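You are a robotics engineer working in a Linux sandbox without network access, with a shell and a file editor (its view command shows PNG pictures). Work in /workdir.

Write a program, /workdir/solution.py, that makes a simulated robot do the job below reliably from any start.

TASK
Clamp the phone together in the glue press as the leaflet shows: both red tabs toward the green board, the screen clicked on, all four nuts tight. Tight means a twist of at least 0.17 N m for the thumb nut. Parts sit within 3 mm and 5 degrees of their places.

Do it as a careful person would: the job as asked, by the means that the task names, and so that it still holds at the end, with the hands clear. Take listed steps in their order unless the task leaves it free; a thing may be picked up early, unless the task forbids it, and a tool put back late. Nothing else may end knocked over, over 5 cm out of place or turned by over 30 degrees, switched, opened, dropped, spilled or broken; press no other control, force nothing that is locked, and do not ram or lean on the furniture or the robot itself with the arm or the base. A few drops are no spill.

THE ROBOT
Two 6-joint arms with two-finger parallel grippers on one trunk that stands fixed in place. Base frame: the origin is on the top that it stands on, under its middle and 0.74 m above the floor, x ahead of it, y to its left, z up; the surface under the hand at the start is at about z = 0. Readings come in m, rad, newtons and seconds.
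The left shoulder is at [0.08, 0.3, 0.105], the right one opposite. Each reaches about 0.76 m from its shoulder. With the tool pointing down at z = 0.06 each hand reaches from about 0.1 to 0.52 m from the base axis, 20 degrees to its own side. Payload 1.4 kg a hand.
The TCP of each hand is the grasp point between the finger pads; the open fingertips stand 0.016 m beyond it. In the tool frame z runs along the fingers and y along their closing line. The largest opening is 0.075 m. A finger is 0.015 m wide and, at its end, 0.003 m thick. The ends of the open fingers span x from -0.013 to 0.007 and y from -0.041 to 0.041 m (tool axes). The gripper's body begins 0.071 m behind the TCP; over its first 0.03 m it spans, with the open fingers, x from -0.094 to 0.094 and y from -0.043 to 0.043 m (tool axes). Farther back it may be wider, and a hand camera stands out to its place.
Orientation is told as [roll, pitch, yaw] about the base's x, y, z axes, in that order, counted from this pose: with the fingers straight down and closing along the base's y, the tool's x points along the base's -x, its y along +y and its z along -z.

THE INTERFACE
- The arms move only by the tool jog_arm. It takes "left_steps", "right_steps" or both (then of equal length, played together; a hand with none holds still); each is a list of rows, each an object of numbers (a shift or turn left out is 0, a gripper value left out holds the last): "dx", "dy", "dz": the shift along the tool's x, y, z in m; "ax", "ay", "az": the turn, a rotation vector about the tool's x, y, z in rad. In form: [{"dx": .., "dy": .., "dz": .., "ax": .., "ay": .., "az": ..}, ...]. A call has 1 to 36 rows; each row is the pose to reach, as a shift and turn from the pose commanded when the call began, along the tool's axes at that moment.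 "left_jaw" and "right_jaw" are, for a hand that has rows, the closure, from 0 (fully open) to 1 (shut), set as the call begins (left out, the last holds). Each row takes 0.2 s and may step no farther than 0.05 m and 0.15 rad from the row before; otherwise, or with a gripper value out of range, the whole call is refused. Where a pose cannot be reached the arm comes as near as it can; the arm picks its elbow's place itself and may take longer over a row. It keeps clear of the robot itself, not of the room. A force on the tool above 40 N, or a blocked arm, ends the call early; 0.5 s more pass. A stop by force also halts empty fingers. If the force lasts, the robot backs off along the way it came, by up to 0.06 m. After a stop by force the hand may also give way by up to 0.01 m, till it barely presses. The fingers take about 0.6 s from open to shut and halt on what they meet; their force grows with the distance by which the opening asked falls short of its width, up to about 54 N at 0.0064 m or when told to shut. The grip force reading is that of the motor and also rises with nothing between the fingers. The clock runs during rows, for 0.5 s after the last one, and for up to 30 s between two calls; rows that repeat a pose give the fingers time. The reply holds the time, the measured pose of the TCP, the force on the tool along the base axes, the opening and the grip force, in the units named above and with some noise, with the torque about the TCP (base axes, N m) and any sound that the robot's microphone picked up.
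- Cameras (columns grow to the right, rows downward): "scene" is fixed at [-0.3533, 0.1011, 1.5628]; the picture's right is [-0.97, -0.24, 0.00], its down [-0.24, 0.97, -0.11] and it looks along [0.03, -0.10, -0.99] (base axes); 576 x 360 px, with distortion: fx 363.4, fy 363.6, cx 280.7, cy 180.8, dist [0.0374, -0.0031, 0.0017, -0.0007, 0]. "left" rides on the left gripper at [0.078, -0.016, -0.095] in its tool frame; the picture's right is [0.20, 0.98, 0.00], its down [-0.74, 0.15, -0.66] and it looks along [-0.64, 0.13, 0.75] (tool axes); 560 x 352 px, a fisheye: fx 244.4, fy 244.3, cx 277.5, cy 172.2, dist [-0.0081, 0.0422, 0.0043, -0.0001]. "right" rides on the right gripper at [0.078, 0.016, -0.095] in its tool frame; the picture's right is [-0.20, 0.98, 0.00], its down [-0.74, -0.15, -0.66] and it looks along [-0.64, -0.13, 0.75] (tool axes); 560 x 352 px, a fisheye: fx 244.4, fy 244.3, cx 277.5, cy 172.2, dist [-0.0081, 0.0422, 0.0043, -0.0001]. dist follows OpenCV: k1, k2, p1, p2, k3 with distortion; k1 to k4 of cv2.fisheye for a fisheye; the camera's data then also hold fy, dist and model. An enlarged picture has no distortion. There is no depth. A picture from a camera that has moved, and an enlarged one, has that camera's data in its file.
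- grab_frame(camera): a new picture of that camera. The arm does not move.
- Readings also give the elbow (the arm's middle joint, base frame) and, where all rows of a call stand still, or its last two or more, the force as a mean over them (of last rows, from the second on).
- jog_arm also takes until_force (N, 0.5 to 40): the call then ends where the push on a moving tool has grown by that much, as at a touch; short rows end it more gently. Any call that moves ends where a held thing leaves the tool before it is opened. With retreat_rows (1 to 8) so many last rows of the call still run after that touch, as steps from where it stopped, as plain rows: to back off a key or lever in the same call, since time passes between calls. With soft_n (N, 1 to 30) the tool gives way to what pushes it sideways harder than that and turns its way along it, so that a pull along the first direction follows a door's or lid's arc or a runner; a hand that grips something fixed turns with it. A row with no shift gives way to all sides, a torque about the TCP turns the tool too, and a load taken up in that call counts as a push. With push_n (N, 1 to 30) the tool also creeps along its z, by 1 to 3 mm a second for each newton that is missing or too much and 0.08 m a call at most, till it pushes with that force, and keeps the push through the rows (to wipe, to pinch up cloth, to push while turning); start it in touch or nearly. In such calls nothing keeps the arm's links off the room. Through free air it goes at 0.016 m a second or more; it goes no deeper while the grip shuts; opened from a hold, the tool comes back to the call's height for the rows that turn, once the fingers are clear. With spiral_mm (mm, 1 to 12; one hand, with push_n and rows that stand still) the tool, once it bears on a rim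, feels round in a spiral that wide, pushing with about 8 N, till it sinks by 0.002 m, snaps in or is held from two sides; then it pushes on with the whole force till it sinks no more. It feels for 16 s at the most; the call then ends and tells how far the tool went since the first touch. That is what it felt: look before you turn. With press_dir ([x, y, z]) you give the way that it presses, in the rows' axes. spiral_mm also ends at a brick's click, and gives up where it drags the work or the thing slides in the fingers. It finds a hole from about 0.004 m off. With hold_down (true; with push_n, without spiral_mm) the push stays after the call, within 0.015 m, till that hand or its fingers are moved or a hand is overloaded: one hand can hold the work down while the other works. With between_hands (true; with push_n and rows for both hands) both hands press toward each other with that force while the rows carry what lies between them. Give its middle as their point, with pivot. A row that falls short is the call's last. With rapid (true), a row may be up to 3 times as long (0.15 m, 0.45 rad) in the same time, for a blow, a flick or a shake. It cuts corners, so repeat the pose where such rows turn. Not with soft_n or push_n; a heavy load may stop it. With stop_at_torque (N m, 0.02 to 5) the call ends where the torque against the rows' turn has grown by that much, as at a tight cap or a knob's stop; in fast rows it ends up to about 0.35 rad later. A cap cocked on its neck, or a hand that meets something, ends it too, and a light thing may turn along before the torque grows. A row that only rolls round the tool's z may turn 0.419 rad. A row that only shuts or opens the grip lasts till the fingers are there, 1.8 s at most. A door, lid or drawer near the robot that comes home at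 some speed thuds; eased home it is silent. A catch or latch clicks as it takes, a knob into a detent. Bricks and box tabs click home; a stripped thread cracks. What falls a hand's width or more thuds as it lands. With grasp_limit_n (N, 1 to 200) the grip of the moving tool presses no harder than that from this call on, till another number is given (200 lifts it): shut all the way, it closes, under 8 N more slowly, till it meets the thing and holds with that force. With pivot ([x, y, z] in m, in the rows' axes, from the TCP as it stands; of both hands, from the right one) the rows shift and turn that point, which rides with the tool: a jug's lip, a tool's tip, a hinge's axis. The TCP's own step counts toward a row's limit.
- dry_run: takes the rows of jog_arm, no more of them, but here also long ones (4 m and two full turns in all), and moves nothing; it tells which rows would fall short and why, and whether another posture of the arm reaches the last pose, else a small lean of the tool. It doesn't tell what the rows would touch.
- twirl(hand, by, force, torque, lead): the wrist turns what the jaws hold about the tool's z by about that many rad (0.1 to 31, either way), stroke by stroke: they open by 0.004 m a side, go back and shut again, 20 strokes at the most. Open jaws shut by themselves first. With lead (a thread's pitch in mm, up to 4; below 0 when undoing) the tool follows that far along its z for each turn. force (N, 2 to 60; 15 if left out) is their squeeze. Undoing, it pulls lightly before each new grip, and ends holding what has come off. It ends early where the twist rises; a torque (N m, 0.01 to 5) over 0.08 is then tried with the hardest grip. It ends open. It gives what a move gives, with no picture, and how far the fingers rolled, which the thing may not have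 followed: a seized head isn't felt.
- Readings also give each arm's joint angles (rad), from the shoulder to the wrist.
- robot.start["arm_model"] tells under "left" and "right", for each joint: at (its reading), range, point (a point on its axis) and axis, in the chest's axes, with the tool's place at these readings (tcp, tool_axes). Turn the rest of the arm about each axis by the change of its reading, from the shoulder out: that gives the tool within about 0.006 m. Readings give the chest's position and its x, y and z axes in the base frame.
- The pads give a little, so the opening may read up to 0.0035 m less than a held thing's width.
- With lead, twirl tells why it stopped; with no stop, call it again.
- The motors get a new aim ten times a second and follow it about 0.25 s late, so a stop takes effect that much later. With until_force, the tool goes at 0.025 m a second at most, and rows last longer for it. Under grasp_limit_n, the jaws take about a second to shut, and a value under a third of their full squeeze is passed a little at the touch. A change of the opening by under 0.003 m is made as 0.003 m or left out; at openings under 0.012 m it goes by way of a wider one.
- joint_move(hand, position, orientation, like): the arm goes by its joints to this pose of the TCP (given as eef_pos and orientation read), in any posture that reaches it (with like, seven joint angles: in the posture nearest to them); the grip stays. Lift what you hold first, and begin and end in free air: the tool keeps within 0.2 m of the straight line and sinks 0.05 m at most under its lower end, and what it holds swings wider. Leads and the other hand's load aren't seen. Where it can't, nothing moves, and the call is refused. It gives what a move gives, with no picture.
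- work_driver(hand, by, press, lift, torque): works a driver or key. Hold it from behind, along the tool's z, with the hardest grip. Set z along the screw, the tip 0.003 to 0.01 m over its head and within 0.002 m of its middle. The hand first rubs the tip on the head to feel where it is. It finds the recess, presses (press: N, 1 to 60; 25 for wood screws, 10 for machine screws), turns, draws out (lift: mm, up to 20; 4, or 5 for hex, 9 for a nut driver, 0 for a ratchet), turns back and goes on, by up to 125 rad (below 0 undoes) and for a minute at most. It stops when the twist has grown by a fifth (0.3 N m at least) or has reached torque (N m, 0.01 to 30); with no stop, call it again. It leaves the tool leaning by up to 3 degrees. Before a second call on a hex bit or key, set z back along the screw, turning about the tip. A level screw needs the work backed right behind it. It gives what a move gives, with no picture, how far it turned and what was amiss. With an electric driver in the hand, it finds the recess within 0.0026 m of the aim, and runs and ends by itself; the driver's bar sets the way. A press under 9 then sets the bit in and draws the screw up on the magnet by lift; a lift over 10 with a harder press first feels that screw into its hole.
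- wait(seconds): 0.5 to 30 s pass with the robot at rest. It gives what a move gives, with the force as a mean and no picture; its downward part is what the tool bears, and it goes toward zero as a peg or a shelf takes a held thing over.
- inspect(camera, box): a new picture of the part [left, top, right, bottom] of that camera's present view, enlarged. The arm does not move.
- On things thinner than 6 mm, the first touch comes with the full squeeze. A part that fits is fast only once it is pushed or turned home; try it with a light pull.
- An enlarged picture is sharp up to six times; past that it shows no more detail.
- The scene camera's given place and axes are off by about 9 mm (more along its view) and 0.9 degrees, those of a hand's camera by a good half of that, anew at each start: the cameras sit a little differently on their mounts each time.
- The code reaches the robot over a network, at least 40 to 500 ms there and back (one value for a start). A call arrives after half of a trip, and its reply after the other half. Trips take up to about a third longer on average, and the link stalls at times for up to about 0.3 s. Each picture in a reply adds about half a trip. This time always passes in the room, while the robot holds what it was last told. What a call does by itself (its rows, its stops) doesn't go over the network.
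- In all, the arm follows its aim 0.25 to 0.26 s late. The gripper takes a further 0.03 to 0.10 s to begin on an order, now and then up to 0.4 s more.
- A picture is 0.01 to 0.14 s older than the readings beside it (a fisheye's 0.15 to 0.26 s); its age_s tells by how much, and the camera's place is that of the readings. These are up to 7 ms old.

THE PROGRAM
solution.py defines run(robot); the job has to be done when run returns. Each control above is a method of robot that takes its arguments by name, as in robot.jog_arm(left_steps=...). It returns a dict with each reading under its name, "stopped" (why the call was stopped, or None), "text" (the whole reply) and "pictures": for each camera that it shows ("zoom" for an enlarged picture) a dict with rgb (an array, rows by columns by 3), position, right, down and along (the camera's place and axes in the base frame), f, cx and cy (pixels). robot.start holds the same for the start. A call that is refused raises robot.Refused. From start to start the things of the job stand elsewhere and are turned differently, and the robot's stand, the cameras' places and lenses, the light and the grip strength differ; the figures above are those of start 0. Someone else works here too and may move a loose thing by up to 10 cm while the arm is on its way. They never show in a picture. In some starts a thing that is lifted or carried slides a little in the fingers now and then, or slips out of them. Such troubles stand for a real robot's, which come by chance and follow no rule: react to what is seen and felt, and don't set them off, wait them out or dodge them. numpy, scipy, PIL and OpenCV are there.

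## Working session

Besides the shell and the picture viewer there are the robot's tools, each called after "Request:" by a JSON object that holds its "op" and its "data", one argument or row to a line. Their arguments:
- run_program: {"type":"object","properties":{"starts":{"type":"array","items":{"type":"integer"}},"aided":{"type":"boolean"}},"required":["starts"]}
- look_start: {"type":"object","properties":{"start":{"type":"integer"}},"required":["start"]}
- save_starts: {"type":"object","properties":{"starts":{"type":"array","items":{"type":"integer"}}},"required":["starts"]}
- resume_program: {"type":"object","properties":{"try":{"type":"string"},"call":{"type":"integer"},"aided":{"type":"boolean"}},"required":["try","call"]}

Start 0 reads:
t: 0.0
left_eef_pos: [0.3994, 0.2968, 0.1304]
left_orientation: [-0.005, -0.009, 0.007]
left_contact_force: [-0.7, -0.2, -0.7]
left_ft_torque: [-0.01, -0.01, -0.02]
left_gripper_width: 0.0749
left_finger_force: 0.1
left_joint angles: [0.005, 0.431, 0.0, 1.274, 1.428, 1.566, 0.012]
left_elbow: [0.1909, 0.299, 0.3449]
right_eef_pos: [0.3991, -0.2967, 0.1308]
right_orientation: [0.009, -0.007, -0.007]
right_contact_force: [0.0, 0.0, 0.5]
right_ft_torque: [0.02, -0.02, 0.0]
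right_gripper_width: 0.0749
right_finger_force: 0.1
right_joint angles: [0.003, 0.433, 0.0, 1.272, 1.429, 1.562, 0.01]
right_elbow: [0.1907, -0.299, 0.3452]
chest position: [0.0, 0.0, 0.1052]
chest axes: [[1.0, 0.0, 0.0], [0.0, 1.0, 0.0], [0.0, 0.0, 1.0]]
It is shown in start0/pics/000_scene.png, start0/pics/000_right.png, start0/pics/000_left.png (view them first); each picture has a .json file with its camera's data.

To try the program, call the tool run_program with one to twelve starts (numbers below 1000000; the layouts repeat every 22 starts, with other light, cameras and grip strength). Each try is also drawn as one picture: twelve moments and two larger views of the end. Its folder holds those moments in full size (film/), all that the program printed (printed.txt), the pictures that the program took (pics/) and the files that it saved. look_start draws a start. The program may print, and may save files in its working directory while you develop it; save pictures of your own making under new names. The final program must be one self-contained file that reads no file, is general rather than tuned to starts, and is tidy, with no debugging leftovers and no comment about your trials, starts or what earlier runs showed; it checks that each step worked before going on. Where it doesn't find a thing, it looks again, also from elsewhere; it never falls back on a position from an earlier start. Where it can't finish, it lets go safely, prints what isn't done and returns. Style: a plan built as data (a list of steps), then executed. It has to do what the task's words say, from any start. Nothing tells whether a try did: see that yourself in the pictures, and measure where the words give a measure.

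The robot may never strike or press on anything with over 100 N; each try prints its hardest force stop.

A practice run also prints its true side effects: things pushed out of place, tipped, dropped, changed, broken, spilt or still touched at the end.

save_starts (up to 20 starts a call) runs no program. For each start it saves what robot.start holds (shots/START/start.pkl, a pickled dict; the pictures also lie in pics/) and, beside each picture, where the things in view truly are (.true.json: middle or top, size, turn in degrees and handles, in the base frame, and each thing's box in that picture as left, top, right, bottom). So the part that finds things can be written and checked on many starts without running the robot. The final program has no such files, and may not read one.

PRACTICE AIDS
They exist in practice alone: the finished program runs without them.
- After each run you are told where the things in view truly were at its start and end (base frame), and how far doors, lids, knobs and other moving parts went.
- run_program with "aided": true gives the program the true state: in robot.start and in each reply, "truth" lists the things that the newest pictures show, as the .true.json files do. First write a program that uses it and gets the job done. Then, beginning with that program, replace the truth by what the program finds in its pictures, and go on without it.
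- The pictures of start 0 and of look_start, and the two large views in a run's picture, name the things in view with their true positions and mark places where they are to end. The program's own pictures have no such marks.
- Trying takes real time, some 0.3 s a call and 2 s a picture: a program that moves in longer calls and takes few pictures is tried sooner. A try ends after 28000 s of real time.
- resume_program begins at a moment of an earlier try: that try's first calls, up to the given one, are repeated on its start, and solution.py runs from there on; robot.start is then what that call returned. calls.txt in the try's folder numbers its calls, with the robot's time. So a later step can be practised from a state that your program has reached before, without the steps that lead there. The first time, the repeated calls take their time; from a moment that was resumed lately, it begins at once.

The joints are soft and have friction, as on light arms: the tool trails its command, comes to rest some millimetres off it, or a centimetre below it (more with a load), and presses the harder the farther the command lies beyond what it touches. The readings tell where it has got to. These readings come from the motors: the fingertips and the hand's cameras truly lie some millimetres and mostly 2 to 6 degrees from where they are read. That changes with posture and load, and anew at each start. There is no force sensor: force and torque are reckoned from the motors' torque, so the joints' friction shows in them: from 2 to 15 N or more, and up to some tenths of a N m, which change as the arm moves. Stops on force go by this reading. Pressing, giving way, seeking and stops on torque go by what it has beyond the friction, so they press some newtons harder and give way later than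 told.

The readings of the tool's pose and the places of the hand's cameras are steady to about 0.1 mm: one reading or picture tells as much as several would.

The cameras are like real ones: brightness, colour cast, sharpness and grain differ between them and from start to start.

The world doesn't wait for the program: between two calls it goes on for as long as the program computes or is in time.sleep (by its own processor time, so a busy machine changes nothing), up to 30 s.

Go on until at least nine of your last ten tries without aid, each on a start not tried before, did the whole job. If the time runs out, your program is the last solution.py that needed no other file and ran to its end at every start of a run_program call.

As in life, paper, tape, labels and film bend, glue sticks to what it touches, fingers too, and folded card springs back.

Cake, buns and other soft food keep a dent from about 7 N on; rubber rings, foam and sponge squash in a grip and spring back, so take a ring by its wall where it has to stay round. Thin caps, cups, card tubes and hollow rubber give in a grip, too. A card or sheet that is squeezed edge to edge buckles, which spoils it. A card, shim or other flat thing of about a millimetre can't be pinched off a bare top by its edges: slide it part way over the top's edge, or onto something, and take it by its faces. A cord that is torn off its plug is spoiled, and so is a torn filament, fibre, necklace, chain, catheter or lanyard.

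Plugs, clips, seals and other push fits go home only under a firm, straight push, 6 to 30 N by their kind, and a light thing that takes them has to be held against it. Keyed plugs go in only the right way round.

```bash
cd /workdir; ls -laR . | head -50; nproc; free -g; python3 -c "import cv2, numpy, scipy; print(cv2.__version__, numpy.__version__, scipy.__version__)"; for f in start0/pics/*.json; do echo $f; cat $f; echo; done
```

```text
.:
total 16
drwxr-xr-x  4 agent agent 4096 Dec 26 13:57 .
drwxr-xr-x 22 root  root  4096 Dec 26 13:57 ..
drwxr-xr-x  2 agent agent 4096 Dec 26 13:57 pics
drwxr-xr-x  3 agent agent 4096 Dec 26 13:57 start0

./pics:
total 8
drwxr-xr-x 2 agent agent 4096 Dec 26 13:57 .
drwxr-xr-x 4 agent agent 4096 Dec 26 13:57 ..

./start0:
total 12
drwxr-xr-x 3 agent agent 4096 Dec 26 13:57 .
drwxr-xr-x 4 agent agent 4096 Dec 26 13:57 ..
drwxr-xr-x 2 agent agent 4096 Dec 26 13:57 pics

./start0/pics:
total 916
drwxr-xr-x 2 agent agent   4096 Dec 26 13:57 .
drwxr-xr-x 3 agent agent   4096 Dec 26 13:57 ..
-rw-r--r-- 1 agent agent    274 Jan  1  1970 000_left.json
-rw-r--r-- 1 agent agent 285444 Jan  1  1970 000_left.png
-rw-r--r-- 1 agent agent    275 Jan  1  1970 000_right.json
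-rw-r--r-- 1 agent agent 278342 Jan  1  1970 000_right.png
-rw-r--r-- 1 agent agent    277 Jan  1  1970 000_scene.json
-rw-r--r-- 1 agent agent 348417 Jan  1  1970 000_scene.png
2
               total        used        free      shared  buff/cache   available
Mem:               3           0           3           0           0           3
Swap:              0           0           0
4.12.0 2.3.5 1.16.1
start0/pics/000_left.json
{"position": [0.3222, 0.2804, 0.2249], "right": [-0.2111, 0.9774, -0.0075], "down": [0.7311, 0.163, 0.6625], "along": [0.6488, 0.1344, -0.749], "f": 244.4, "cx": 277.5, "cy": 172.2, "fy": 244.3, "dist": [-0.0081, 0.0422, 0.0043, -0.0001], "model": "fisheye", "age_s": 0.168}
start0/pics/000_right.json
{"position": [0.321, -0.2802, 0.2257], "right": [0.2081, 0.9781, 0.0104], "down": [0.7329, -0.163, 0.6606], "along": [0.6477, -0.1299, -0.7507], "f": 244.4, "cx": 277.5, "cy": 172.2, "fy": 244.3, "dist": [-0.0081, 0.0422, 0.0043, -0.0001], "model": "fisheye", "age_s": 0.227}
start0/pics/000_scene.json
{"position": [-0.3533, 0.1011, 1.5628], "right": [-0.9708, -0.24, 0.0], "down": [-0.2386, 0.9652, -0.1068], "along": [0.0256, -0.1037, -0.9943], "f": 363.4, "cx": 280.7, "cy": 180.8, "fy": 363.6, "dist": [0.0374, -0.0031, 0.0017, -0.0007, 0], "model": "radial", "age_s": 0.032}
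```

View /workdir/start0/pics/000_scene.png

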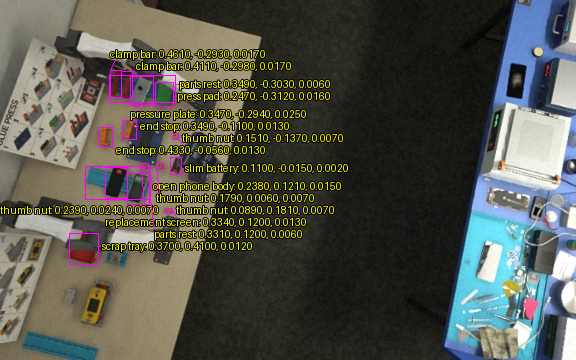

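View /workdir/start0/pics/000_right.png

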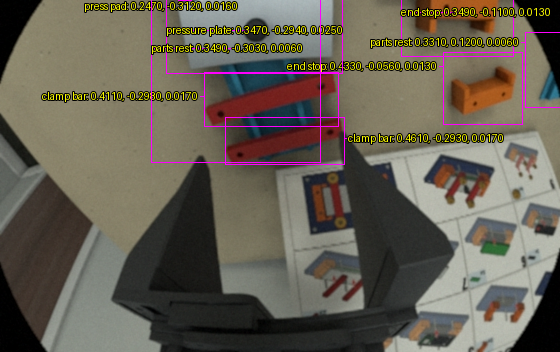

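View /workdir/start0/pics/000_left.png

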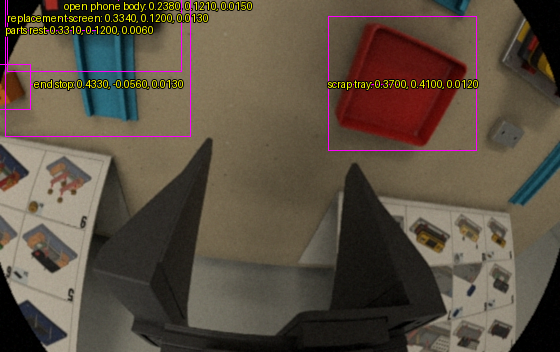

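Request:
{"op": "save_starts", "data": {
  "starts": [0,1,2,3,4,5,6,7,8,9,10,11,12,13,14,15,16,17,18,19]
}}

```text
shots/0: start.pkl, pics/000_scene.true.json, pics/000_right.true.json, pics/000_left.true.json
shots/1: start.pkl, pics/000_scene.true.json, pics/000_right.true.json, pics/000_left.true.json
shots/2: start.pkl, pics/000_scene.true.json, pics/000_right.true.json, pics/000_left.true.json
shots/3: start.pkl, pics/000_scene.true.json, pics/000_right.true.json, pics/000_left.true.json
shots/4: start.pkl, pics/000_scene.true.json, pics/000_right.true.json, pics/000_left.true.json
shots/5: start.pkl, pics/000_scene.true.json, pics/000_right.true.json, pics/000_left.true.json
shots/6: start.pkl, pics/000_scene.true.json, pics/000_right.true.json, pics/000_left.true.json
shots/7: start.pkl, pics/000_scene.true.json, pics/000_right.true.json, pics/000_left.true.json
shots/8: start.pkl, pics/000_scene.true.json, pics/000_right.true.json, pics/000_left.true.json
shots/9: start.pkl, pics/000_scene.true.json, pics/000_right.true.json, pics/000_left.true.json
shots/10: start.pkl, pics/000_scene.true.json, pics/000_right.true.json, pics/000_left.true.json
shots/11: start.pkl, pics/000_scene.true.json, pics/000_right.true.json, pics/000_left.true.json
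shots/12: start.pkl, pics/000_scene.true.json, pics/000_right.true.json, pics/000_left.true.json
shots/13: start.pkl, pics/000_scene.true.json, pics/000_right.true.json, pics/000_left.true.json
shots/14: start.pkl, pics/000_scene.true.json, pics/000_right.true.json, pics/000_left.true.json
shots/15: start.pkl, pics/000_scene.true.json, pics/000_right.true.json, pics/000_left.true.json
shots/16: start.pkl, pics/000_scene.true.json, pics/000_right.true.json, pics/000_left.true.json
shots/17: start.pkl, pics/000_scene.true.json, pics/000_right.true.json, pics/000_left.true.json
shots/18: start.pkl, pics/000_scene.true.json, pics/000_right.true.json, pics/000_left.true.json
shots/19: start.pkl, pics/000_scene.true.json, pics/000_right.true.json, pics/000_left.true.json
```

Request:
{"op": "look_start", "data": {
  "start": 1
}}

```text
t: 0.0
left_eef_pos: [0.3992, 0.2963, 0.1313]
left_orientation: [-0.009, -0.007, 0.009]
left_contact_force: [-0.4, 0.1, 0.5]
left_ft_torque: [-0.02, 0.0, 0.03]
left_gripper_width: 0.075
left_finger_force: 0.1
left_joint angles: [0.005, 0.433, 0.0, 1.271, 1.431, 1.562, 0.014]
left_elbow: [0.1911, 0.299, 0.3451]
right_eef_pos: [0.3999, -0.2969, 0.1308]
right_orientation: [0.009, -0.009, -0.009]
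right_contact_force: [-0.4, -0.2, -0.6]
right_ft_torque: [0.0, 0.02, -0.03]
right_gripper_width: 0.075
right_finger_force: 0.1
right_joint angles: [0.003, 0.433, 0.0, 1.272, 1.428, 1.562, 0.012]
right_elbow: [0.191, -0.2999, 0.345]
chest position: [0.0, 0.0001, 0.105]
chest axes: [[1.0, 0.0, 0.0], [0.0, 1.0, 0.0], [0.0, 0.0, 1.0]]
pictures: runs/002_start1/pics/000_scene.png, runs/002_start1/pics/000_right.png, runs/002_start1/pics/000_left.png
```

```bash
cd /workdir; ls -R shots/0 runs; cat shots/0/pics/000_scene.true.json; echo; python3 -c "
import pickle
s=pickle.load(open('shots/0/start.pkl','rb'))
for k,v in s.items():
    if k=='pictures':
        for c,p in v.items():
            print(c,{a:(b if a!='rgb' else b.shape) for a,b in p.items()})
    else: print(k,':',v)
"
```

```text
runs:
002_start1

runs/002_start1:
pics

runs/002_start1/pics:
000_left.json
000_left.png
000_right.json
000_right.png
000_scene.json
000_scene.png

shots/0:
pics
start.pkl

shots/0/pics:
000_left.json
000_left.png
000_left.true.json
000_right.json
000_right.png
000_right.true.json
000_scene.json
000_scene.png
000_scene.true.json
{"time_s": 0.0, "things": [{"name": "end stop", "centre": [0.433, -0.056, 0.013], "size": [0.032, 0.076, 0.026], "yaw": 12.0, "tilt": 0, "foot_top_z": [0.0, 0.026], "box": [99, 127, 112, 147]}, {"name": "end stop", "centre": [0.349, -0.11, 0.013], "size": [0.032, 0.076, 0.026], "yaw": 180.0, "tilt": 0, "foot_top_z": [0.0, 0.026], "box": [122, 120, 136, 139]}, {"name": "open phone body", "centre": [0.238, 0.121, 0.015], "size": [0.124, 0.058, 0.006], "yaw": -91.0, "tilt": 0, "foot_top_z": [0.012, 0.019], "box": [127, 173, 149, 204]}, {"name": "slim battery", "centre": [0.11, -0.015, 0.002], "size": [0.065, 0.036, 0.004], "yaw": 87.0, "tilt": 0, "foot_top_z": [0.0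, 0.004], "box": [170, 157, 181, 174]}, {"name": "press pad", "centre": [0.247, -0.312, 0.016], "size": [0.122, 0.057, 0.008], "yaw": -85.0, "tilt": 0, "foot_top_z": [0.012, 0.02], "box": [155, 82, 173, 106]}, {"name": "pressure plate", "centre": [0.347, -0.294, 0.025], "size": [0.123, 0.058, 0.026], "yaw": 83.0, "tilt": 0, "foot_top_z": [0.012, 0.038], "box": [130, 76, 153, 105]}, {"name": "clamp bar", "centre": [0.411, -0.298, 0.017], "size": [0.018, 0.12, 0.01], "yaw": 5.0, "tilt": 0, "foot_top_z": [0.012, 0.022], "box": [121, 71, 132, 99]}, {"name": "clamp bar", "centre": [0.461, -0.293, 0.017], "size": [0.018, 0.12, 0.01], "yaw": 5.0, "tilt": 0, "foot_top_z": [0.012, 0.022], "box": [110, 70, 121, 97]}, {"name": "replacement screen", "centre": [0.334, 0.12, 0.013], "size": [0.124, 0.058, 0.002], "yaw": -91.0, "tilt": 0, "foot_top_z": [0.012, 0.014], "box": [105, 167, 127, 198]}, {"name": "thumb nut", "centre": [0.179, 0.006, 0.007], "size": [0.024, 0.024, 0.014], "yaw": -65.0, "tilt": 0, "foot_top_z": [0.0, 0.014], "box": [156, 163, 163, 169]}, {"name": "thumb nut", "centre": [0.089, 0.181, 0.007], "size": [0.024, 0.024, 0.014], "yaw": 2.0, "tilt": 0, "foot_top_z": [0.0, 0.014], "box": [165, 208, 172, 213]}, {"name": "thumb nut", "centre": [0.239, 0.024, 0.007], "size": [0.024, 0.024, 0.014], "yaw": 79.0, "tilt": 0, "foot_top_z": [0.0, 0.014], "box": [141, 163, 148, 169]}, {"name": "thumb nut", "centre": [0.151, -0.137, 0.007], "size": [0.024, 0.024, 0.014], "yaw": 92.0, "tilt": 0, "foot_top_z": [0.0, 0.014], "box": [173, 133, 178, 139]}, {"name": "parts rest", "centre": [0.349, -0.303, 0.006], "size": [0.072, 0.28, 0.012], "yaw": -85.0, "tilt": 0, "foot_top_z": [0.0, 0.012], "box": [109, 75, 175, 102]}, {"name": "scrap tray", "centre": [0.37, 0.41, 0.012], "size": [0.11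, 0.1, 0.024], "yaw": -90.0, "tilt": 0, "foot_top_z": [0.0, 0.024], "box": [69, 233, 98, 264]}, {"name": "parts rest", "centre": [0.331, 0.12, 0.006], "size": [0.072, 0.26, 0.012], "yaw": -91.0, "tilt": 0, "foot_top_z": [0.0, 0.012], "box": [85, 166, 150, 199]}]}
stopped : None
text : t: 0.0
left_eef_pos: [0.3994, 0.2968, 0.1304]
left_orientation: [-0.005, -0.009, 0.007]
left_contact_force: [-0.7, -0.2, -0.7]
left_ft_torque: [-0.01, -0.01, -0.02]
left_gripper_width: 0.0749
left_finger_force: 0.1
left_joint angles: [0.005, 0.431, 0.0, 1.274, 1.428, 1.566, 0.012]
left_elbow: [0.1909, 0.299, 0.3449]
right_eef_pos: [0.3991, -0.2967, 0.1308]
right_orientation: [0.009, -0.007, -0.007]
right_contact_force: [0.0, 0.0, 0.5]
right_ft_torque: [0.02, -0.02, 0.0]
right_gripper_width: 0.0749
right_finger_force: 0.1
right_joint angles: [0.003, 0.433, 0.0, 1.272, 1.429, 1.562, 0.01]
right_elbow: [0.1907, -0.299, 0.3452]
chest position: [0.0, 0.0, 0.1052]
chest axes: [[1.0, 0.0, 0.0], [0.0, 1.0, 0.0], [0.0, 0.0, 1.0]]
t : 0.0
left_eef_pos : [0.3994, 0.2968, 0.1304]
left_orientation : [-0.005, -0.009, 0.007]
left_contact_force : [-0.7, -0.2, -0.7]
left_ft_torque : [-0.01, -0.01, -0.02]
left_gripper_width : 0.0749
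left_finger_force : 0.1
left_joint angles : [0.005, 0.431, 0.0, 1.274, 1.428, 1.566, 0.012]
left_elbow : [0.1909, 0.299, 0.3449]
right_eef_pos : [0.3991, -0.2967, 0.1308]
right_orientation : [0.009, -0.007, -0.007]
right_contact_force : [0.0, 0.0, 0.5]
right_ft_torque : [0.02, -0.02, 0.0]
right_gripper_width : 0.0749
right_finger_force : 0.1
right_joint angles : [0.003, 0.433, 0.0, 1.272, 1.429, 1.562, 0.01]
right_elbow : [0.1907, -0.299, 0.3452]
chest position : [0.0, 0.0, 0.1052]
chest axes : [[1.0, 0.0, 0.0], [0.0, 1.0, 0.0], [0.0, 0.0, 1.0]]
scene {'position': array([-0.3533,  0.1011,  1.5628]), 'right': array([-0.9708, -0.24  ,  0.    ]), 'down': array([-0.2386,  0.9652, -0.1068]), 'along': array([ 0.0256, -0.1037, -0.9943]), 'f': 363.4, 'cx': 280.7, 'cy': 180.8, 'fy': 363.6, 'dist': array([ 0.0374, -0.0031,  0.0017, -0.0007,  0.    ]), 'model': 'radial', 'age_s': 0.032, 'rgb': (360, 576, 3)}
right {'position': array([ 0.321 , -0.2802,  0.2257]), 'right': array([0.2081, 0.9781, 0.0104]), 'down': array([ 0.7329, -0.163 ,  0.6606]), 'along': array([ 0.6477, -0.1299, -0.7507]), 'f': 244.4, 'cx': 277.5, 'cy': 172.2, 'fy': 244.3, 'dist': array([-0.0081,  0.0422,  0.0043, -0.0001]), 'model': 'fisheye', 'age_s': 0.227, 'rgb': (352, 560, 3)}
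left {'position': array([0.3222, 0.2804, 0.2249]), 'right': array([-0.2111,  0.9774, -0.0075]), 'down': array([0.7311, 0.163 , 0.6625]), 'along': array([ 0.6488,  0.1344, -0.749 ]), 'f': 244.4, 'cx': 277.5, 'cy': 172.2, 'fy': 244.3, 'dist': array([-0.0081,  0.0422,  0.0043, -0.0001]), 'model': 'fisheye', 'age_s': 0.168, 'rgb': (352, 560, 3)}
arm_model : {'left': {'at': [0.00454, 0.43197, 0.0, 1.27461, 1.42698, 1.56521, 0.01222], 'range': [[-2.58309, 3.01942], [-1.53589, 2.05949], [0.0, 0.0], [0.03491, 3.05433], [-1.53589, 1.53589], [0.03491, 3.10669], [-2.05949, 2.05949]], 'point': [[0.06, 0.3, -0.0409], [0.08, 0.2999, 0.0], [0.08, 0.2999, 0.0], [0.1905, 0.2994, 0.2398], [0.4414, 0.2982, 0.2661], [0.4815, 0.2981, 0.1924], [0.4423, 0.298, 0.1568]], 'axis': [[0.0, 0.0, -1.0], [0.0046, 1.0, 0.0], [0.0, 0.0, 0.0], [0.0046, 1.0, 0.0], [0.0046, 1.0, 0.0], [1.0, -0.0046, 0.0081], [-0.008, 0.0057, 1.0]], 'slides': [False, False, False, False, False, False, False], 'tcp': [0.3993, 0.297, 0.0254], 'tool_axes': [[-0.9999, -0.0076, -0.008], [-0.0076, 1.0, -0.0058], [0.008, -0.0057, -1.0]]}, 'right': {'at': [0.00401, 0.43302, 0.0, 1.27217, 1.4303, 1.56172, 0.0103], 'range': [[-2.58309, 3.01942], [-1.53589, 2.05949], [0.0, 0.0], [0.03491, 3.05433], [-1.53589, 1.53589], [0.03491, 3.10669], [-2.05949, 2.05949]], 'point': [[0.06, -0.3, -0.0409], [0.08, -0.2999, 0.0], [0.08, -0.2999, 0.0], [0.1908, -0.2995, 0.2397], [0.4416, -0.2985, 0.2663], [0.4815, -0.2983, 0.1926], [0.4423, -0.2982, 0.157]], 'axis': [[0.0, 0.0, 1.0], [-0.004, 1.0, 0.0], [0.0, 0.0, 0.0], [-0.004, 1.0, 0.0], [-0.004, 1.0, 0.0], [-1.0, -0.004, -0.0063], [0.0063, 0.0091, -0.9999]], 'slides': [False, False, False, False, False, False, False], 'tcp': [0.3991, -0.2967, 0.0258], 'tool_axes': [[-1.0, 0.0063, -0.0062], [0.0063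, 0.9999, 0.0092], [0.0063, 0.0091, -0.9999]]}}
```

View /workdir/runs/002_start1/pics/000_scene.png

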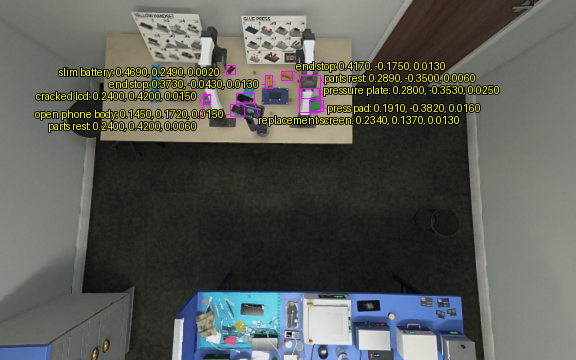

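```bash
cd /workdir; mkdir -p tmp; cat > tmp/mont.py <<'E'
import pickle,cv2,numpy as np,json
for cam in ['scene','left','right']:
  for part in range(2):
    ims=[]
    for i in range(part*10,part*10+10):
        s=pickle.load(open(f'shots/{i}/start.pkl','rb'))
        im=s['pictures'][cam]['rgb'][:,:,::-1].copy()
        im=cv2.resize(im,(576,360))
        cv2.putText(im,str(i),(5,25),0,1,(0,255,255),2)
        ims.append(im)
    ims+= [ims[0]*0]*2
    cv2.imwrite(f'tmp/m_{cam}{part}.png',np.vstack([np.hstack(ims[r*3:r*3+3]) for r in range(4)]))
for i in range(20):
    s=pickle.load(open(f'shots/{i}/start.pkl','rb'))
    p=s['pictures']['scene']
    print(i,p['position'],p['f'],p['rgb'].shape,s['left_eef_pos'],s['right_eef_pos'],s['pictures']['left']['f'],s['pictures']['left']['rgb'].shape,s['pictures']['left']['position'],s['pictures']['right']['position'])
E
python3 tmp/mont.py
```

```text
0 [-0.3533  0.1011  1.5628] 363.4 (360, 576, 3) [0.3994, 0.2968, 0.1304] [0.3991, -0.2967, 0.1308] 244.4 (352, 560, 3) [0.3222 0.2804 0.2249] [ 0.321  -0.2802  0.2257]
1 [-0.5071 -0.1396  1.5947] 217.0 (360, 576, 3) [0.3992, 0.2963, 0.1313] [0.3999, -0.2969, 0.1308] 244.4 (352, 560, 3) [0.3223 0.281  0.2259] [ 0.3205 -0.2803  0.2256]
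2 [-0.5735  0.4072  1.4848] 331.6 (360, 576, 3) [0.4, 0.2961, 0.1304] [0.3995, -0.2971, 0.1307] 244.4 (352, 560, 3) [0.3199 0.2797 0.2248] [ 0.3216 -0.2816  0.2255]
3 [-0.4456 -0.0093  1.5693] 367.4 (360, 576, 3) [0.3996, 0.2962, 0.1303] [0.3988, -0.2971, 0.1308] 244.4 (352, 560, 3) [0.3222 0.2794 0.225 ] [ 0.321  -0.2804  0.2257]
4 [-0.2642 -0.1255  1.5698] 345.0 (360, 576, 3) [0.3996, 0.2963, 0.1328] [0.3994, -0.2971, 0.1304] 244.4 (352, 560, 3) [0.32   0.2801 0.2275] [ 0.3211 -0.2831  0.2255]
5 [-0.141   0.1096  1.5437] 297.3 (360, 576, 3) [0.3995, 0.2964, 0.1287] [0.3973, -0.2968, 0.1314] 244.4 (352, 560, 3) [0.3241 0.2801 0.2209] [ 0.3202 -0.2799  0.2271]
6 [-0.7836  0.4608  1.4569] 228.9 (360, 576, 3) [0.3999, 0.2969, 0.1146] [0.3997, -0.2969, 0.1303] 244.4 (352, 560, 3) [0.3208 0.2797 0.2093] [ 0.322  -0.2809  0.2253]
7 [-0.4153  0.3993  1.5823] 351.4 (360, 576, 3) [0.3996, 0.2967, 0.1296] [0.3088, -0.297, 0.1302] 244.4 (352, 560, 3) [0.3197 0.2808 0.2245] [ 0.2307 -0.2817  0.2251]
8 [-0.3738  0.0933  1.5628] 362.0 (360, 576, 3) [0.3996, 0.2962, 0.1303] [0.3994, -0.297, 0.1307] 244.4 (352, 560, 3) [0.3221 0.2812 0.2251] [ 0.3206 -0.2804  0.2256]
9 [-0.6836  0.3903  1.4883] 254.6 (360, 576, 3) [0.3992, 0.2962, 0.1304] [0.3995, -0.2971, 0.1309] 244.4 (352, 560, 3) [0.3218 0.2809 0.225 ] [ 0.3208 -0.2804  0.2256]
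10 [-0.1767 -0.0783  1.5753] 309.4 (360, 576, 3) [0.3996, 0.2968, 0.131] [0.3992, -0.2967, 0.1307] 244.4 (352, 560, 3) [0.3206 0.2815 0.2254] [ 0.3205 -0.2811  0.2258]
11 [-0.5184  0.4197  1.5055] 354.9 (360, 576, 3) [0.3997, 0.2965, 0.1082] [0.3996, -0.2963, 0.1304] 244.4 (352, 560, 3) [0.3205 0.2793 0.2029] [ 0.3217 -0.2809  0.2256]
12 [-0.8925 -0.1158  1.4931] 224.2 (360, 576, 3) [0.3997, 0.2966, 0.1295] [0.3996, -0.2966, 0.131] 244.4 (352, 560, 3) [0.3203 0.2812 0.2246] [ 0.3208 -0.2813  0.2258]
13 [-0.6339 -0.3032  1.5064] 374.1 (360, 576, 3) [0.3997, 0.2966, 0.1302] [0.3995, -0.2967, 0.1307] 244.4 (352, 560, 3) [0.3222 0.2794 0.2248] [ 0.3213 -0.28    0.2257]
14 [-0.1374  0.1897  1.53  ] 304.3 (360, 576, 3) [0.3995, 0.297, 0.1305] [0.3997, -0.2967, 0.1309] 244.4 (352, 560, 3) [0.3197 0.2812 0.225 ] [ 0.3212 -0.2816  0.2255]
15 [-0.6489  0.1503  1.5577] 222.4 (360, 576, 3) [0.3992, 0.2966, 0.1309] [0.3994, -0.2966, 0.1309] 244.4 (352, 560, 3) [0.3198 0.2798 0.2258] [ 0.3217 -0.2813  0.2257]
16 [-0.3959  0.1448  1.5672] 233.0 (360, 576, 3) [0.3992, 0.2964, 0.1304] [0.3998, -0.2971, 0.1308] 244.4 (352, 560, 3) [0.322  0.281  0.2251] [ 0.3207 -0.2807  0.2257]
17 [-0.1468  0.0405  1.5354] 254.1 (360, 576, 3) [0.3993, 0.2961, 0.1256] [0.3999, -0.2968, 0.1304] 244.4 (352, 560, 3) [0.3195 0.2808 0.2203] [ 0.3214 -0.2815  0.2254]
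18 [-0.2532  0.1413  1.5381] 353.2 (360, 576, 3) [0.3994, 0.2966, 0.1373] [0.3978, -0.2968, 0.1299] 244.4 (352, 560, 3) [0.3223 0.2797 0.2321] [ 0.3212 -0.2798  0.2258]
19 [-0.6742  0.4952  1.5243] 229.0 (360, 576, 3) [0.3997, 0.2968, 0.118] [0.3994, -0.2969, 0.1306] 244.4 (352, 560, 3) [0.3212 0.2821 0.2126] [ 0.3205 -0.2808  0.2256]
```

View /workdir/tmp/m_scene0.png

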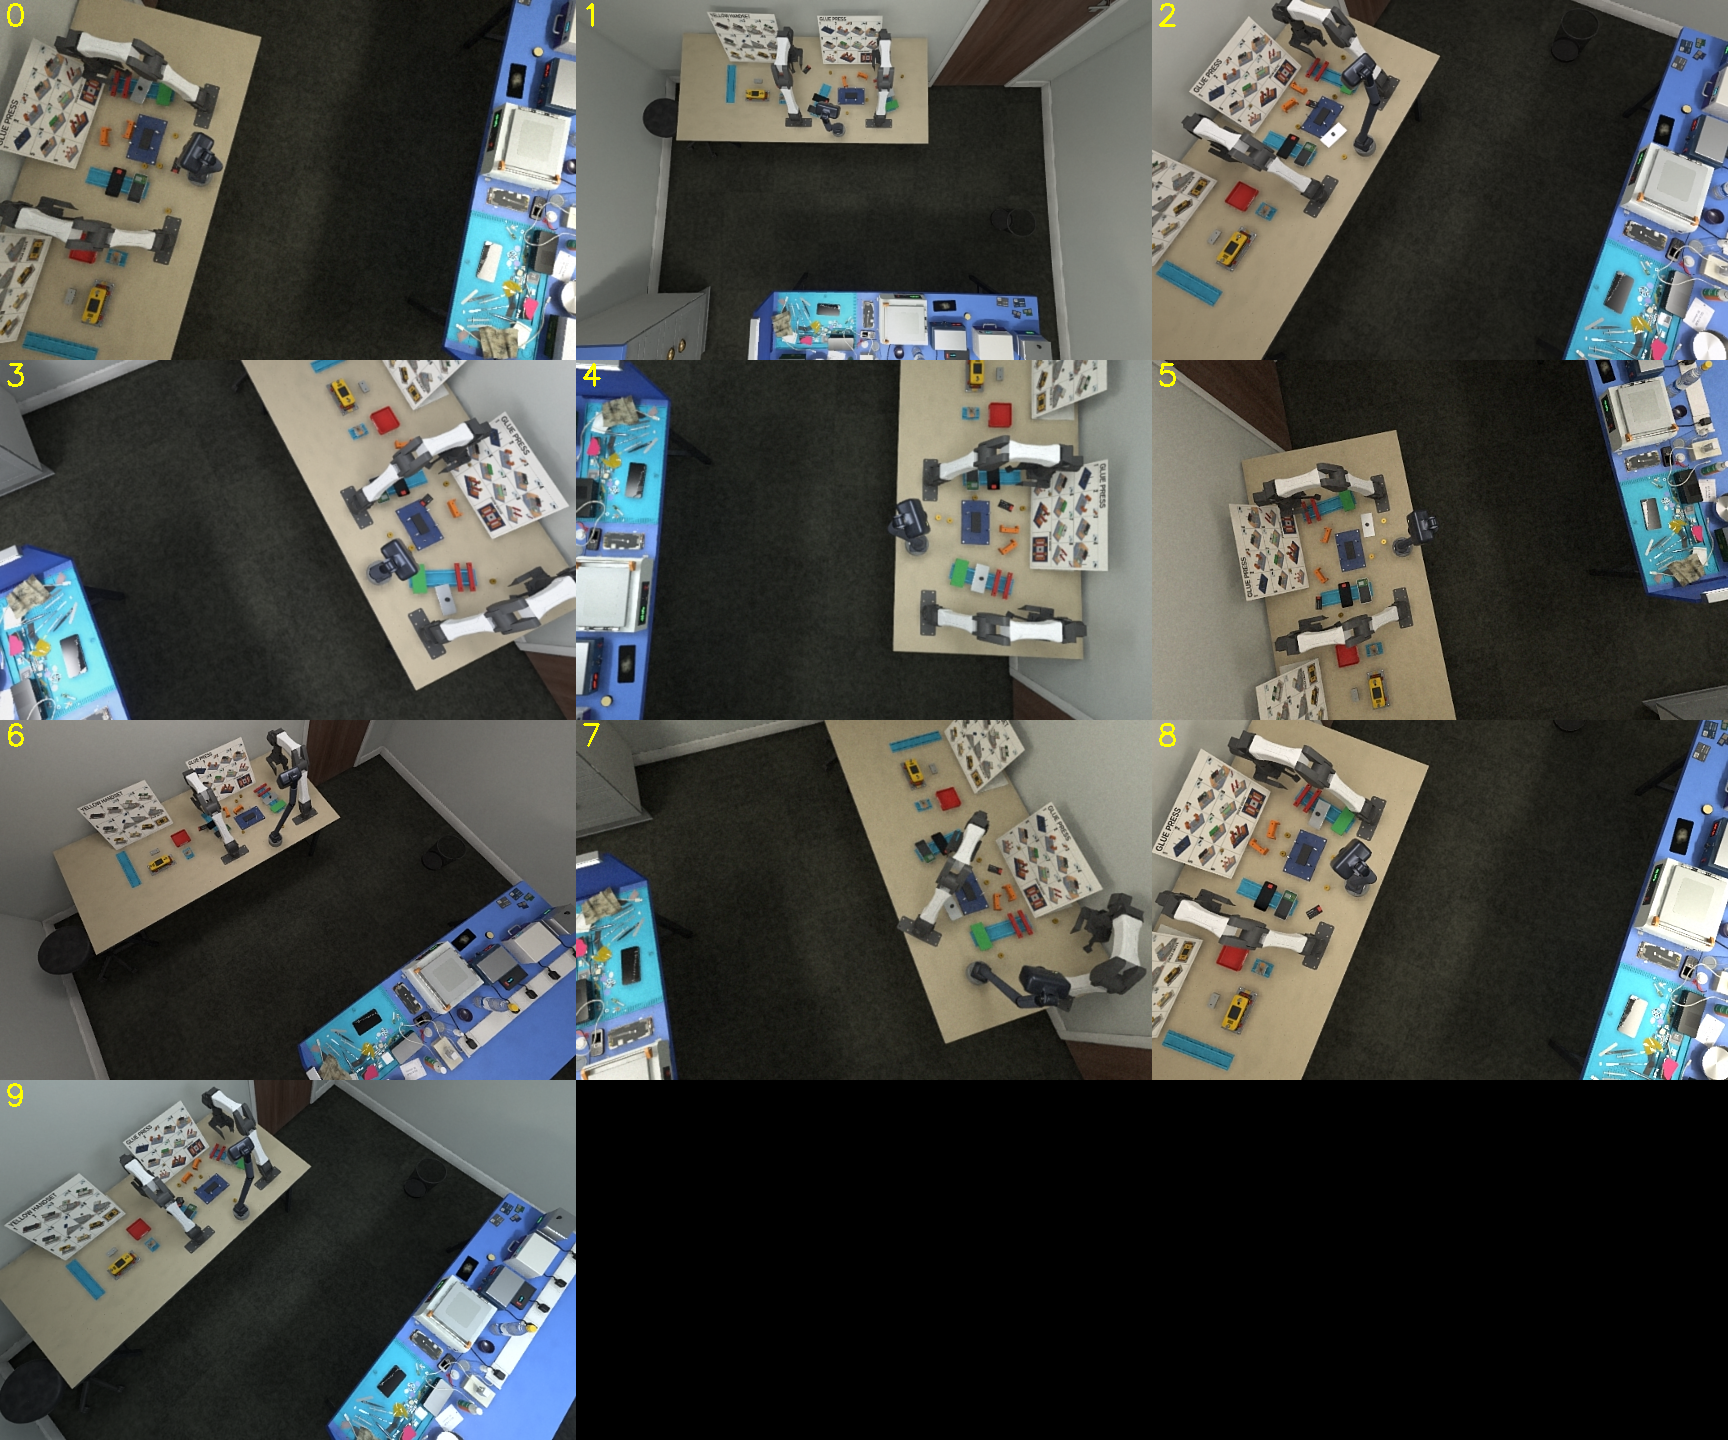

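```bash
cd /workdir; cat > solution.py <<'E'
import numpy as np, cv2, pickle
def run(robot):
    print([a for a in dir(robot) if not a.startswith('_')])
    for i,box in enumerate([[0,30,120,170],[0,30,60,100],[40,50,110,110],[0,90,90,170],[90,60,190,125],[90,105,190,175],[80,155,180,220]]):
        r=robot.inspect(camera='scene',box=box)
        if i==0:
            print(r['text']); print({k:(v if k!='pictures' else {c:{a:(b if a!='rgb' else b.shape) for a,b in p.items()} for c,p in v.items()}) for k,v in r.items()})
    r=robot.inspect(camera='right',box=[270,140,560,352])
    r=robot.inspect(camera='right',box=[280,155,400,255])
    r=robot.inspect(camera='right',box=[400,135,520,235])
    r=robot.inspect(camera='right',box=[160,0,360,170])
    r=robot.inspect(camera='right',box=[430,40,540,130])
    print(r['text'])
    r=robot.jog_arm(right_steps=[{'dz':-0.02},{'dz':-0.04}])
    print(r['text']); print({k:(v if k!='pictures' else {c:{a:(b if a!='rgb' else b.shape) for a,b in p.items()} for c,p in v.items()}) for k,v in r.items()})
    r=robot.dry_run(right_steps=[{'dz':-0.02},{'dz':-0.64}])
    print(r)
    r=robot.grab_frame(camera='right')
    print(r['text'])
E
python3 - <<'E'
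import json
for i in range(20):
    seen={}
    for c in ['scene','left','right']:
        for t in json.load(open(f'/workdir/shots/{i}/pics/000_{c}.true.json'))['things']:
            seen[(t['name'],tuple(t['centre']))]=t
    print(i,'; '.join(f"{k[0]} {t['centre'][0]:.3f},{t['centre'][1]:.3f},{t['centre'][2]:.3f} y{t['yaw']:.0f}" + (f" T{t['tilt']}" if t['tilt'] else '') for k,t in sorted(seen.items())))
E
```

```text
0 clamp bar 0.411,-0.298,0.017 y5; clamp bar 0.461,-0.293,0.017 y5; end stop 0.349,-0.110,0.013 y180; end stop 0.433,-0.056,0.013 y12; open phone body 0.238,0.121,0.015 y-91; parts rest 0.331,0.120,0.006 y-91; parts rest 0.349,-0.303,0.006 y-85; press pad 0.247,-0.312,0.016 y-85; pressure plate 0.347,-0.294,0.025 y83; replacement screen 0.334,0.120,0.013 y-91; scrap tray 0.370,0.410,0.012 y-90; slim battery 0.110,-0.015,0.002 y87; thumb nut 0.089,0.181,0.007 y2; thumb nut 0.151,-0.137,0.007 y92; thumb nut 0.179,0.006,0.007 y-65; thumb nut 0.239,0.024,0.007 y79
1 clamp bar 0.348,-0.330,0.017 y18; clamp bar 0.396,-0.315,0.017 y18; cracked lcd 0.240,0.420,0.015 y-90; end stop 0.373,-0.043,0.013 y104; end stop 0.417,-0.175,0.013 y-20; open phone body 0.145,0.172,0.015 y-112; parts rest 0.240,0.420,0.006 y-90; parts rest 0.289,-0.350,0.006 y-72; press pad 0.191,-0.382,0.016 y-72; pressure plate 0.280,-0.353,0.025 y-72; replacement screen 0.234,0.137,0.013 y-112; scrap tray 0.370,0.410,0.012 y-90; slim battery 0.469,0.249,0.002 y-39; thumb nut 0.237,-0.209,0.007 y83; thumb nut 0.421,-0.475,0.007 y-79; thumb nut 0.445,0.069,0.007 y51
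2 clamp bar 0.400,-0.255,0.017 y3; clamp bar 0.450,-0.252,0.017 y3; end stop 0.438,-0.021,0.013 y-21; end stop 0.451,-0.122,0.013 y87; open phone body 0.228,0.162,0.015 y-88; parts rest 0.321,0.165,0.006 y-88; parts rest 0.338,-0.257,0.006 y-87; press pad 0.236,-0.262,0.016 y-87; pressure plate 0.163,0.018,0.019 y-104 T13; replacement screen 0.324,0.165,0.013 y-88; scrap tray 0.370,0.460,0.012 y-90; slim battery 0.347,-0.078,0.010 y2 T13; thumb nut 0.062,0.091,0.007 y78; thumb nut 0.270,-0.163,0.007 y33; thumb nut 0.341,0.057,0.007 y59; thumb nut 0.351,-0.380,0.007 y153
3 clamp bar 0.290,-0.158,0.017 y-24; clamp bar 0.336,-0.178,0.017 y-24; end stop 0.391,0.469,0.013 y-110; end stop 0.435,0.106,0.013 y173; leaflet 0.608,0.129,0.133 y-91; open phone body 0.183,0.324,0.015 y-97; parts rest 0.233,-0.134,0.006 y-114; parts rest 0.275,0.313,0.006 y-97; press pad 0.139,-0.092,0.016 y-114; pressure plate 0.197,-0.216,0.019 y78 T5; replacement screen 0.278,0.313,0.013 y-97; slim battery 0.346,0.192,0.010 y-163 T13; thumb nut 0.127,0.124,0.007 y-157; thumb nut 0.181,0.035,0.007 y-155; thumb nut 0.411,-0.234,0.007 y-173; thumb nut 0.464,0.220,0.007 y-168
4 clamp bar 0.354,-0.157,0.017 y-13; clamp bar 0.403,-0.168,0.017 y-13; end stop 0.406,0.004,0.013 y-53; end stop 0.413,0.084,0.013 y-92; leaflet 0.608,0.120,0.133 y-92; open phone body 0.246,0.317,0.015 y-87; parts rest 0.293,-0.143,0.006 y-103; parts rest 0.338,0.322,0.006 y-87; press pad 0.193,-0.120,0.016 y-103; pressure plate 0.284,-0.141,0.025 y-103; replacement screen 0.341,0.322,0.013 y-87; slim battery 0.403,0.192,0.002 y-23; thumb nut 0.097,0.126,0.007 y-135; thumb nut 0.148,0.114,0.007 y19; thumb nut 0.261,0.222,0.007 y-17; thumb nut 0.474,0.181,0.007 y-29
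5 clamp bar 0.396,-0.282,0.017 y8; clamp bar 0.446,-0.275,0.017 y8; cracked lcd 0.240,0.470,0.015 y-90; end stop 0.370,-0.143,0.013 y152; end stop 0.430,0.055,0.013 y26; leaflet 0.603,-0.108,0.133 y-89; open phone body 0.232,0.175,0.015 y-90; parts rest 0.240,0.470,0.006 y-90; parts rest 0.325,0.175,0.006 y-90; parts rest 0.335,-0.290,0.006 y-82; press pad 0.233,-0.304,0.016 y-82; pressure plate 0.154,-0.151,0.013 y-92; replacement screen 0.328,0.175,0.013 y-90; scrap tray 0.370,0.460,0.012 y-90; slim battery 0.467,0.187,0.008 y-100 T20; thumb nut 0.370,0.269,0.007 y-91
6 clamp bar 0.396,-0.152,0.017 y7; clamp bar 0.446,-0.145,0.017 y7; cracked lcd 0.240,0.570,0.015 y-90; end stop 0.365,0.095,0.013 y12; end stop 0.394,0.181,0.013 y-99; leaflet 0.614,0.060,0.133 y-90; open phone body 0.263,0.284,0.015 y-81; parts rest 0.335,-0.160,0.006 y-83; parts rest 0.355,0.298,0.006 y-81; press pad 0.233,-0.173,0.016 y-83; pressure plate 0.325,-0.161,0.025 y-83; replacement screen 0.358,0.298,0.013 y-81; scrap tray 0.370,0.560,0.012 y-90; slim battery 0.370,0.390,0.010 y72 T14; thumb nut 0.444,0.068,0.007 y-167; thumb nut 0.466,0.017,0.007 y178
7 clamp bar 0.277,-0.072,0.017 y-45; clamp bar 0.313,-0.107,0.017 y-45; end stop 0.350,0.034,0.013 y114; end stop 0.417,0.002,0.013 y-45; leaflet 0.573,-0.064,0.133 y-135; open phone body 0.433,0.438,0.015 y-126; parts rest 0.233,-0.028,0.006 y-135; parts rest 0.509,0.384,0.006 y-126; press pad 0.161,0.045,0.016 y-135; pressure plate 0.232,0.215,0.013 y-130; replacement screen 0.511,0.382,0.013 y-126; slim battery 0.504,0.100,0.002 y-84; thumb nut 0.121,-0.064,0.007 y23; thumb nut 0.384,-0.230,0.007 y-161; thumb nut 0.422,0.113,0.007 y141; thumb nut 0.514,0.186,0.007 y-4
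8 clamp bar 0.326,-0.274,0.017 y-12; clamp bar 0.375,-0.284,0.017 y-12; cracked lcd 0.240,0.470,0.015 y-90; end stop 0.434,-0.094,0.013 y8; end stop 0.461,-0.002,0.013 y75; open phone body 0.252,0.189,0.015 y-92; parts rest 0.266,-0.262,0.006 y-102; parts rest 0.345,0.186,0.006 y-92; press pad 0.165,-0.241,0.016 y-102; pressure plate 0.276,-0.227,0.024 y-95 T10; replacement screen 0.348,0.186,0.013 y-92; scrap tray 0.370,0.460,0.012 y-90; slim battery 0.132,0.175,0.002 y-127; thumb nut 0.120,0.059,0.007 y-178; thumb nut 0.355,-0.011,0.007 y-13; thumb nut 0.369,-0.094,0.007 y104
9 clamp bar 0.413,-0.213,0.017 y23; clamp bar 0.459,-0.194,0.017 y23; cracked lcd 0.240,0.520,0.015 y-90; end stop 0.435,0.069,0.013 y9; end stop 0.468,-0.045,0.013 y27; open phone body 0.236,0.230,0.015 y-74; parts rest 0.325,0.256,0.006 y-74; parts rest 0.356,-0.237,0.006 y-67; press pad 0.261,-0.277,0.016 y-67; pressure plate 0.347,-0.241,0.025 y-67; replacement screen 0.328,0.257,0.013 y-74; scrap tray 0.370,0.510,0.012 y-90; slim battery 0.334,0.217,0.016 y133; thumb nut 0.341,0.086,0.007 y178; thumb nut 0.382,0.002,0.007 y-89; thumb nut 0.435,0.141,0.007 y-50
10 clamp bar 0.340,-0.233,0.017 y-9; clamp bar 0.390,-0.240,0.017 y-9; cracked lcd 0.240,0.520,0.015 y-90; end stop 0.413,0.094,0.013 y-101; end stop 0.425,-0.034,0.013 y-104; open phone body 0.248,0.197,0.015 y-89; parts rest 0.279,-0.224,0.006 y-99; parts rest 0.341,0.199,0.006 y-89; press pad 0.177,-0.208,0.016 y-99; pressure plate 0.268,-0.238,0.025 y96; replacement screen 0.344,0.199,0.013 y-89; scrap tray 0.370,0.510,0.012 y-90; slim battery 0.342,0.284,0.011 y54 T13; thumb nut 0.156,0.074,0.007 y-54; thumb nut 0.449,-0.125,0.007 y-162; thumb nut 0.468,-0.351,0.007 y122
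11 clamp bar 0.373,-0.204,0.017 y7; clamp bar 0.422,-0.198,0.017 y7; end stop 0.408,0.065,0.013 y-13; end stop 0.414,-0.051,0.013 y-12; open phone body 0.177,0.223,0.015 y-92; parts rest 0.269,0.219,0.006 y-92; parts rest 0.311,-0.211,0.006 y-83; press pad 0.209,-0.223,0.016 y-83; pressure plate 0.301,-0.212,0.025 y-83; replacement screen 0.272,0.219,0.013 y-92; scrap tray 0.370,0.510,0.012 y-90; slim battery 0.306,0.220,0.016 y-57 T5; thumb nut 0.062,-0.066,0.007 y142; thumb nut 0.121,-0.016,0.007 y-51; thumb nut 0.173,0.112,0.007 y75; thumb nut 0.225,-0.123,0.007 y-29
12 clamp bar 0.382,-0.309,0.017 y-7; clamp bar 0.432,-0.315,0.017 y-7; cracked lcd 0.240,0.420,0.015 y-90; end stop 0.369,-0.038,0.013 y-107; end stop 0.450,-0.149,0.013 y162; leaflet 0.599,-0.122,0.133 y-88; open phone body 0.213,0.108,0.015 y-86; parts rest 0.240,0.420,0.006 y-90; parts rest 0.306,0.114,0.006 y-86; parts rest 0.321,-0.301,0.006 y-97; press pad 0.219,-0.288,0.016 y-97; pressure plate 0.309,-0.278,0.025 y-82; replacement screen 0.309,0.114,0.013 y-86; scrap tray 0.370,0.410,0.012 y-90; slim battery 0.254,0.229,0.002 y-170; thumb nut 0.390,-0.156,0.007 y-79
13 clamp bar 0.360,-0.216,0.017 y-3; clamp bar 0.410,-0.218,0.017 y-3; end stop 0.370,0.109,0.013 y-45; end stop 0.396,-0.029,0.013 y91; open phone body 0.239,0.339,0.015 y-104; parts rest 0.298,-0.213,0.006 y-93; parts rest 0.329,0.318,0.006 y-104; press pad 0.195,-0.208,0.016 y-93; pressure plate 0.184,0.002,0.021 y102 T12; replacement screen 0.332,0.317,0.013 y-104; scrap tray 0.370,0.560,0.012 y-90; slim battery 0.414,0.336,0.011 y-44 T16; thumb nut 0.133,0.144,0.007 y13; thumb nut 0.243,-0.100,0.007 y0; thumb nut 0.420,0.216,0.007 y-131; thumb nut 0.448,0.097,0.007 y170
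14 clamp bar 0.367,-0.255,0.017 y1; clamp bar 0.417,-0.254,0.017 y1; end stop 0.360,0.143,0.013 y81; end stop 0.379,0.004,0.013 y174; open phone body 0.243,0.264,0.015 y-92; parts rest 0.305,-0.256,0.006 y-89; parts rest 0.336,0.260,0.006 y-92; press pad 0.202,-0.258,0.016 y-89; pressure plate 0.283,-0.301,0.022 y-88 T9; replacement screen 0.339,0.260,0.013 y-92; scrap tray 0.370,0.510,0.012 y-90; slim battery 0.172,0.088,0.008 y-124 T11; thumb nut 0.039,-0.091,0.007 y-156; thumb nut 0.266,0.154,0.007 y-47; thumb nut 0.356,-0.135,0.007 y-168; thumb nut 0.375,0.083,0.007 y-79
15 clamp bar 0.404,-0.149,0.017 y-5; clamp bar 0.454,-0.154,0.017 y-5; end stop 0.436,0.129,0.013 y-152; end stop 0.475,-0.018,0.013 y11; leaflet 0.614,0.110,0.133 y-90; open phone body 0.202,0.377,0.015 y-107; parts rest 0.290,0.349,0.006 y-107; parts rest 0.342,-0.144,0.006 y-95; press pad 0.240,-0.135,0.016 y-95; pressure plate 0.332,-0.143,0.025 y-95; replacement screen 0.293,0.349,0.013 y-107; scrap tray 0.370,0.610,0.012 y-90; slim battery 0.278,0.202,0.014 y17; thumb nut 0.335,-0.008,0.007 y-57; thumb nut 0.384,0.057,0.007 y173; thumb nut 0.407,0.204,0.007 y-168
16 clamp bar 0.377,-0.217,0.017 y4; clamp bar 0.427,-0.214,0.017 y4; cracked lcd 0.240,0.520,0.015 y-90; end stop 0.115,0.027,0.013 y95; end stop 0.465,0.079,0.013 y-29; open phone body 0.248,0.212,0.015 y-75; parts rest 0.240,0.520,0.006 y-90; parts rest 0.315,-0.221,0.006 y-86; parts rest 0.337,0.237,0.006 y-75; press pad 0.212,-0.228,0.016 y-86; pressure plate 0.314,-0.253,0.024 y104 T10; replacement screen 0.340,0.237,0.013 y-75; scrap tray 0.370,0.510,0.012 y-90; slim battery 0.382,0.071,0.002 y-168; thumb nut 0.367,-0.047,0.007 y-67; thumb nut 0.380,0.127,0.007 y-47
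17 clamp bar 0.359,-0.280,0.017 y-16; clamp bar 0.407,-0.294,0.017 y-16; cracked lcd 0.240,0.520,0.015 y-90; end stop 0.397,0.114,0.013 y130; end stop 0.421,0.018,0.013 y149; leaflet 0.581,0.067,0.133 y-89; open phone body 0.192,0.228,0.015 y-90; parts rest 0.285,0.228,0.006 y-90; parts rest 0.300,-0.262,0.006 y-106; press pad 0.201,-0.233,0.016 y-106; pressure plate 0.314,-0.135,0.020 y-93 T6; replacement screen 0.288,0.228,0.013 y-90; scrap tray 0.370,0.510,0.012 y-90; slim battery 0.406,0.299,0.002 y163; thumb nut 0.288,0.122,0.007 y-107; thumb nut 0.402,-0.067,0.007 y103
18 clamp bar 0.384,-0.289,0.017 y26; clamp bar 0.429,-0.267,0.017 y26; cracked lcd 0.240,0.420,0.015 y-90; end stop 0.417,-0.154,0.013 y-13; end stop 0.421,0.075,0.013 y-173; open phone body 0.158,0.118,0.015 y-65; parts rest 0.328,-0.317,0.006 y-64; press pad 0.236,-0.362,0.016 y-64; pressure plate 0.319,-0.321,0.025 y-64; replacement screen 0.245,0.159,0.013 y-65; scrap tray 0.370,0.410,0.012 y-90; slim battery 0.274,0.198,0.016 y7 T3; thumb nut 0.168,-0.060,0.007 y141; thumb nut 0.276,0.029,0.007 y128; thumb nut 0.368,0.028,0.007 y-112; thumb nut 0.404,-0.052,0.007 y173
19 clamp bar 0.398,-0.030,0.017 y3; clamp bar 0.448,-0.028,0.017 y3; end stop 0.331,0.078,0.013 y-95; end stop 0.368,0.240,0.013 y-165; leaflet 0.614,0.210,0.133 y-90; open phone body 0.111,0.483,0.015 y-104; parts rest 0.201,0.460,0.006 y-104; parts rest 0.336,-0.033,0.006 y-87; press pad 0.233,-0.037,0.016 y-87; pressure plate 0.144,0.134,0.019 y48 T6; replacement screen 0.204,0.460,0.013 y-104; slim battery 0.259,0.330,0.002 y179; thumb nut 0.367,0.521,0.007 y92; thumb nut 0.475,0.122,0.007 y127; thumb nut 0.476,0.372,0.007 y36; thumb nut 0.519,-0.035,0.007 y-120
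```

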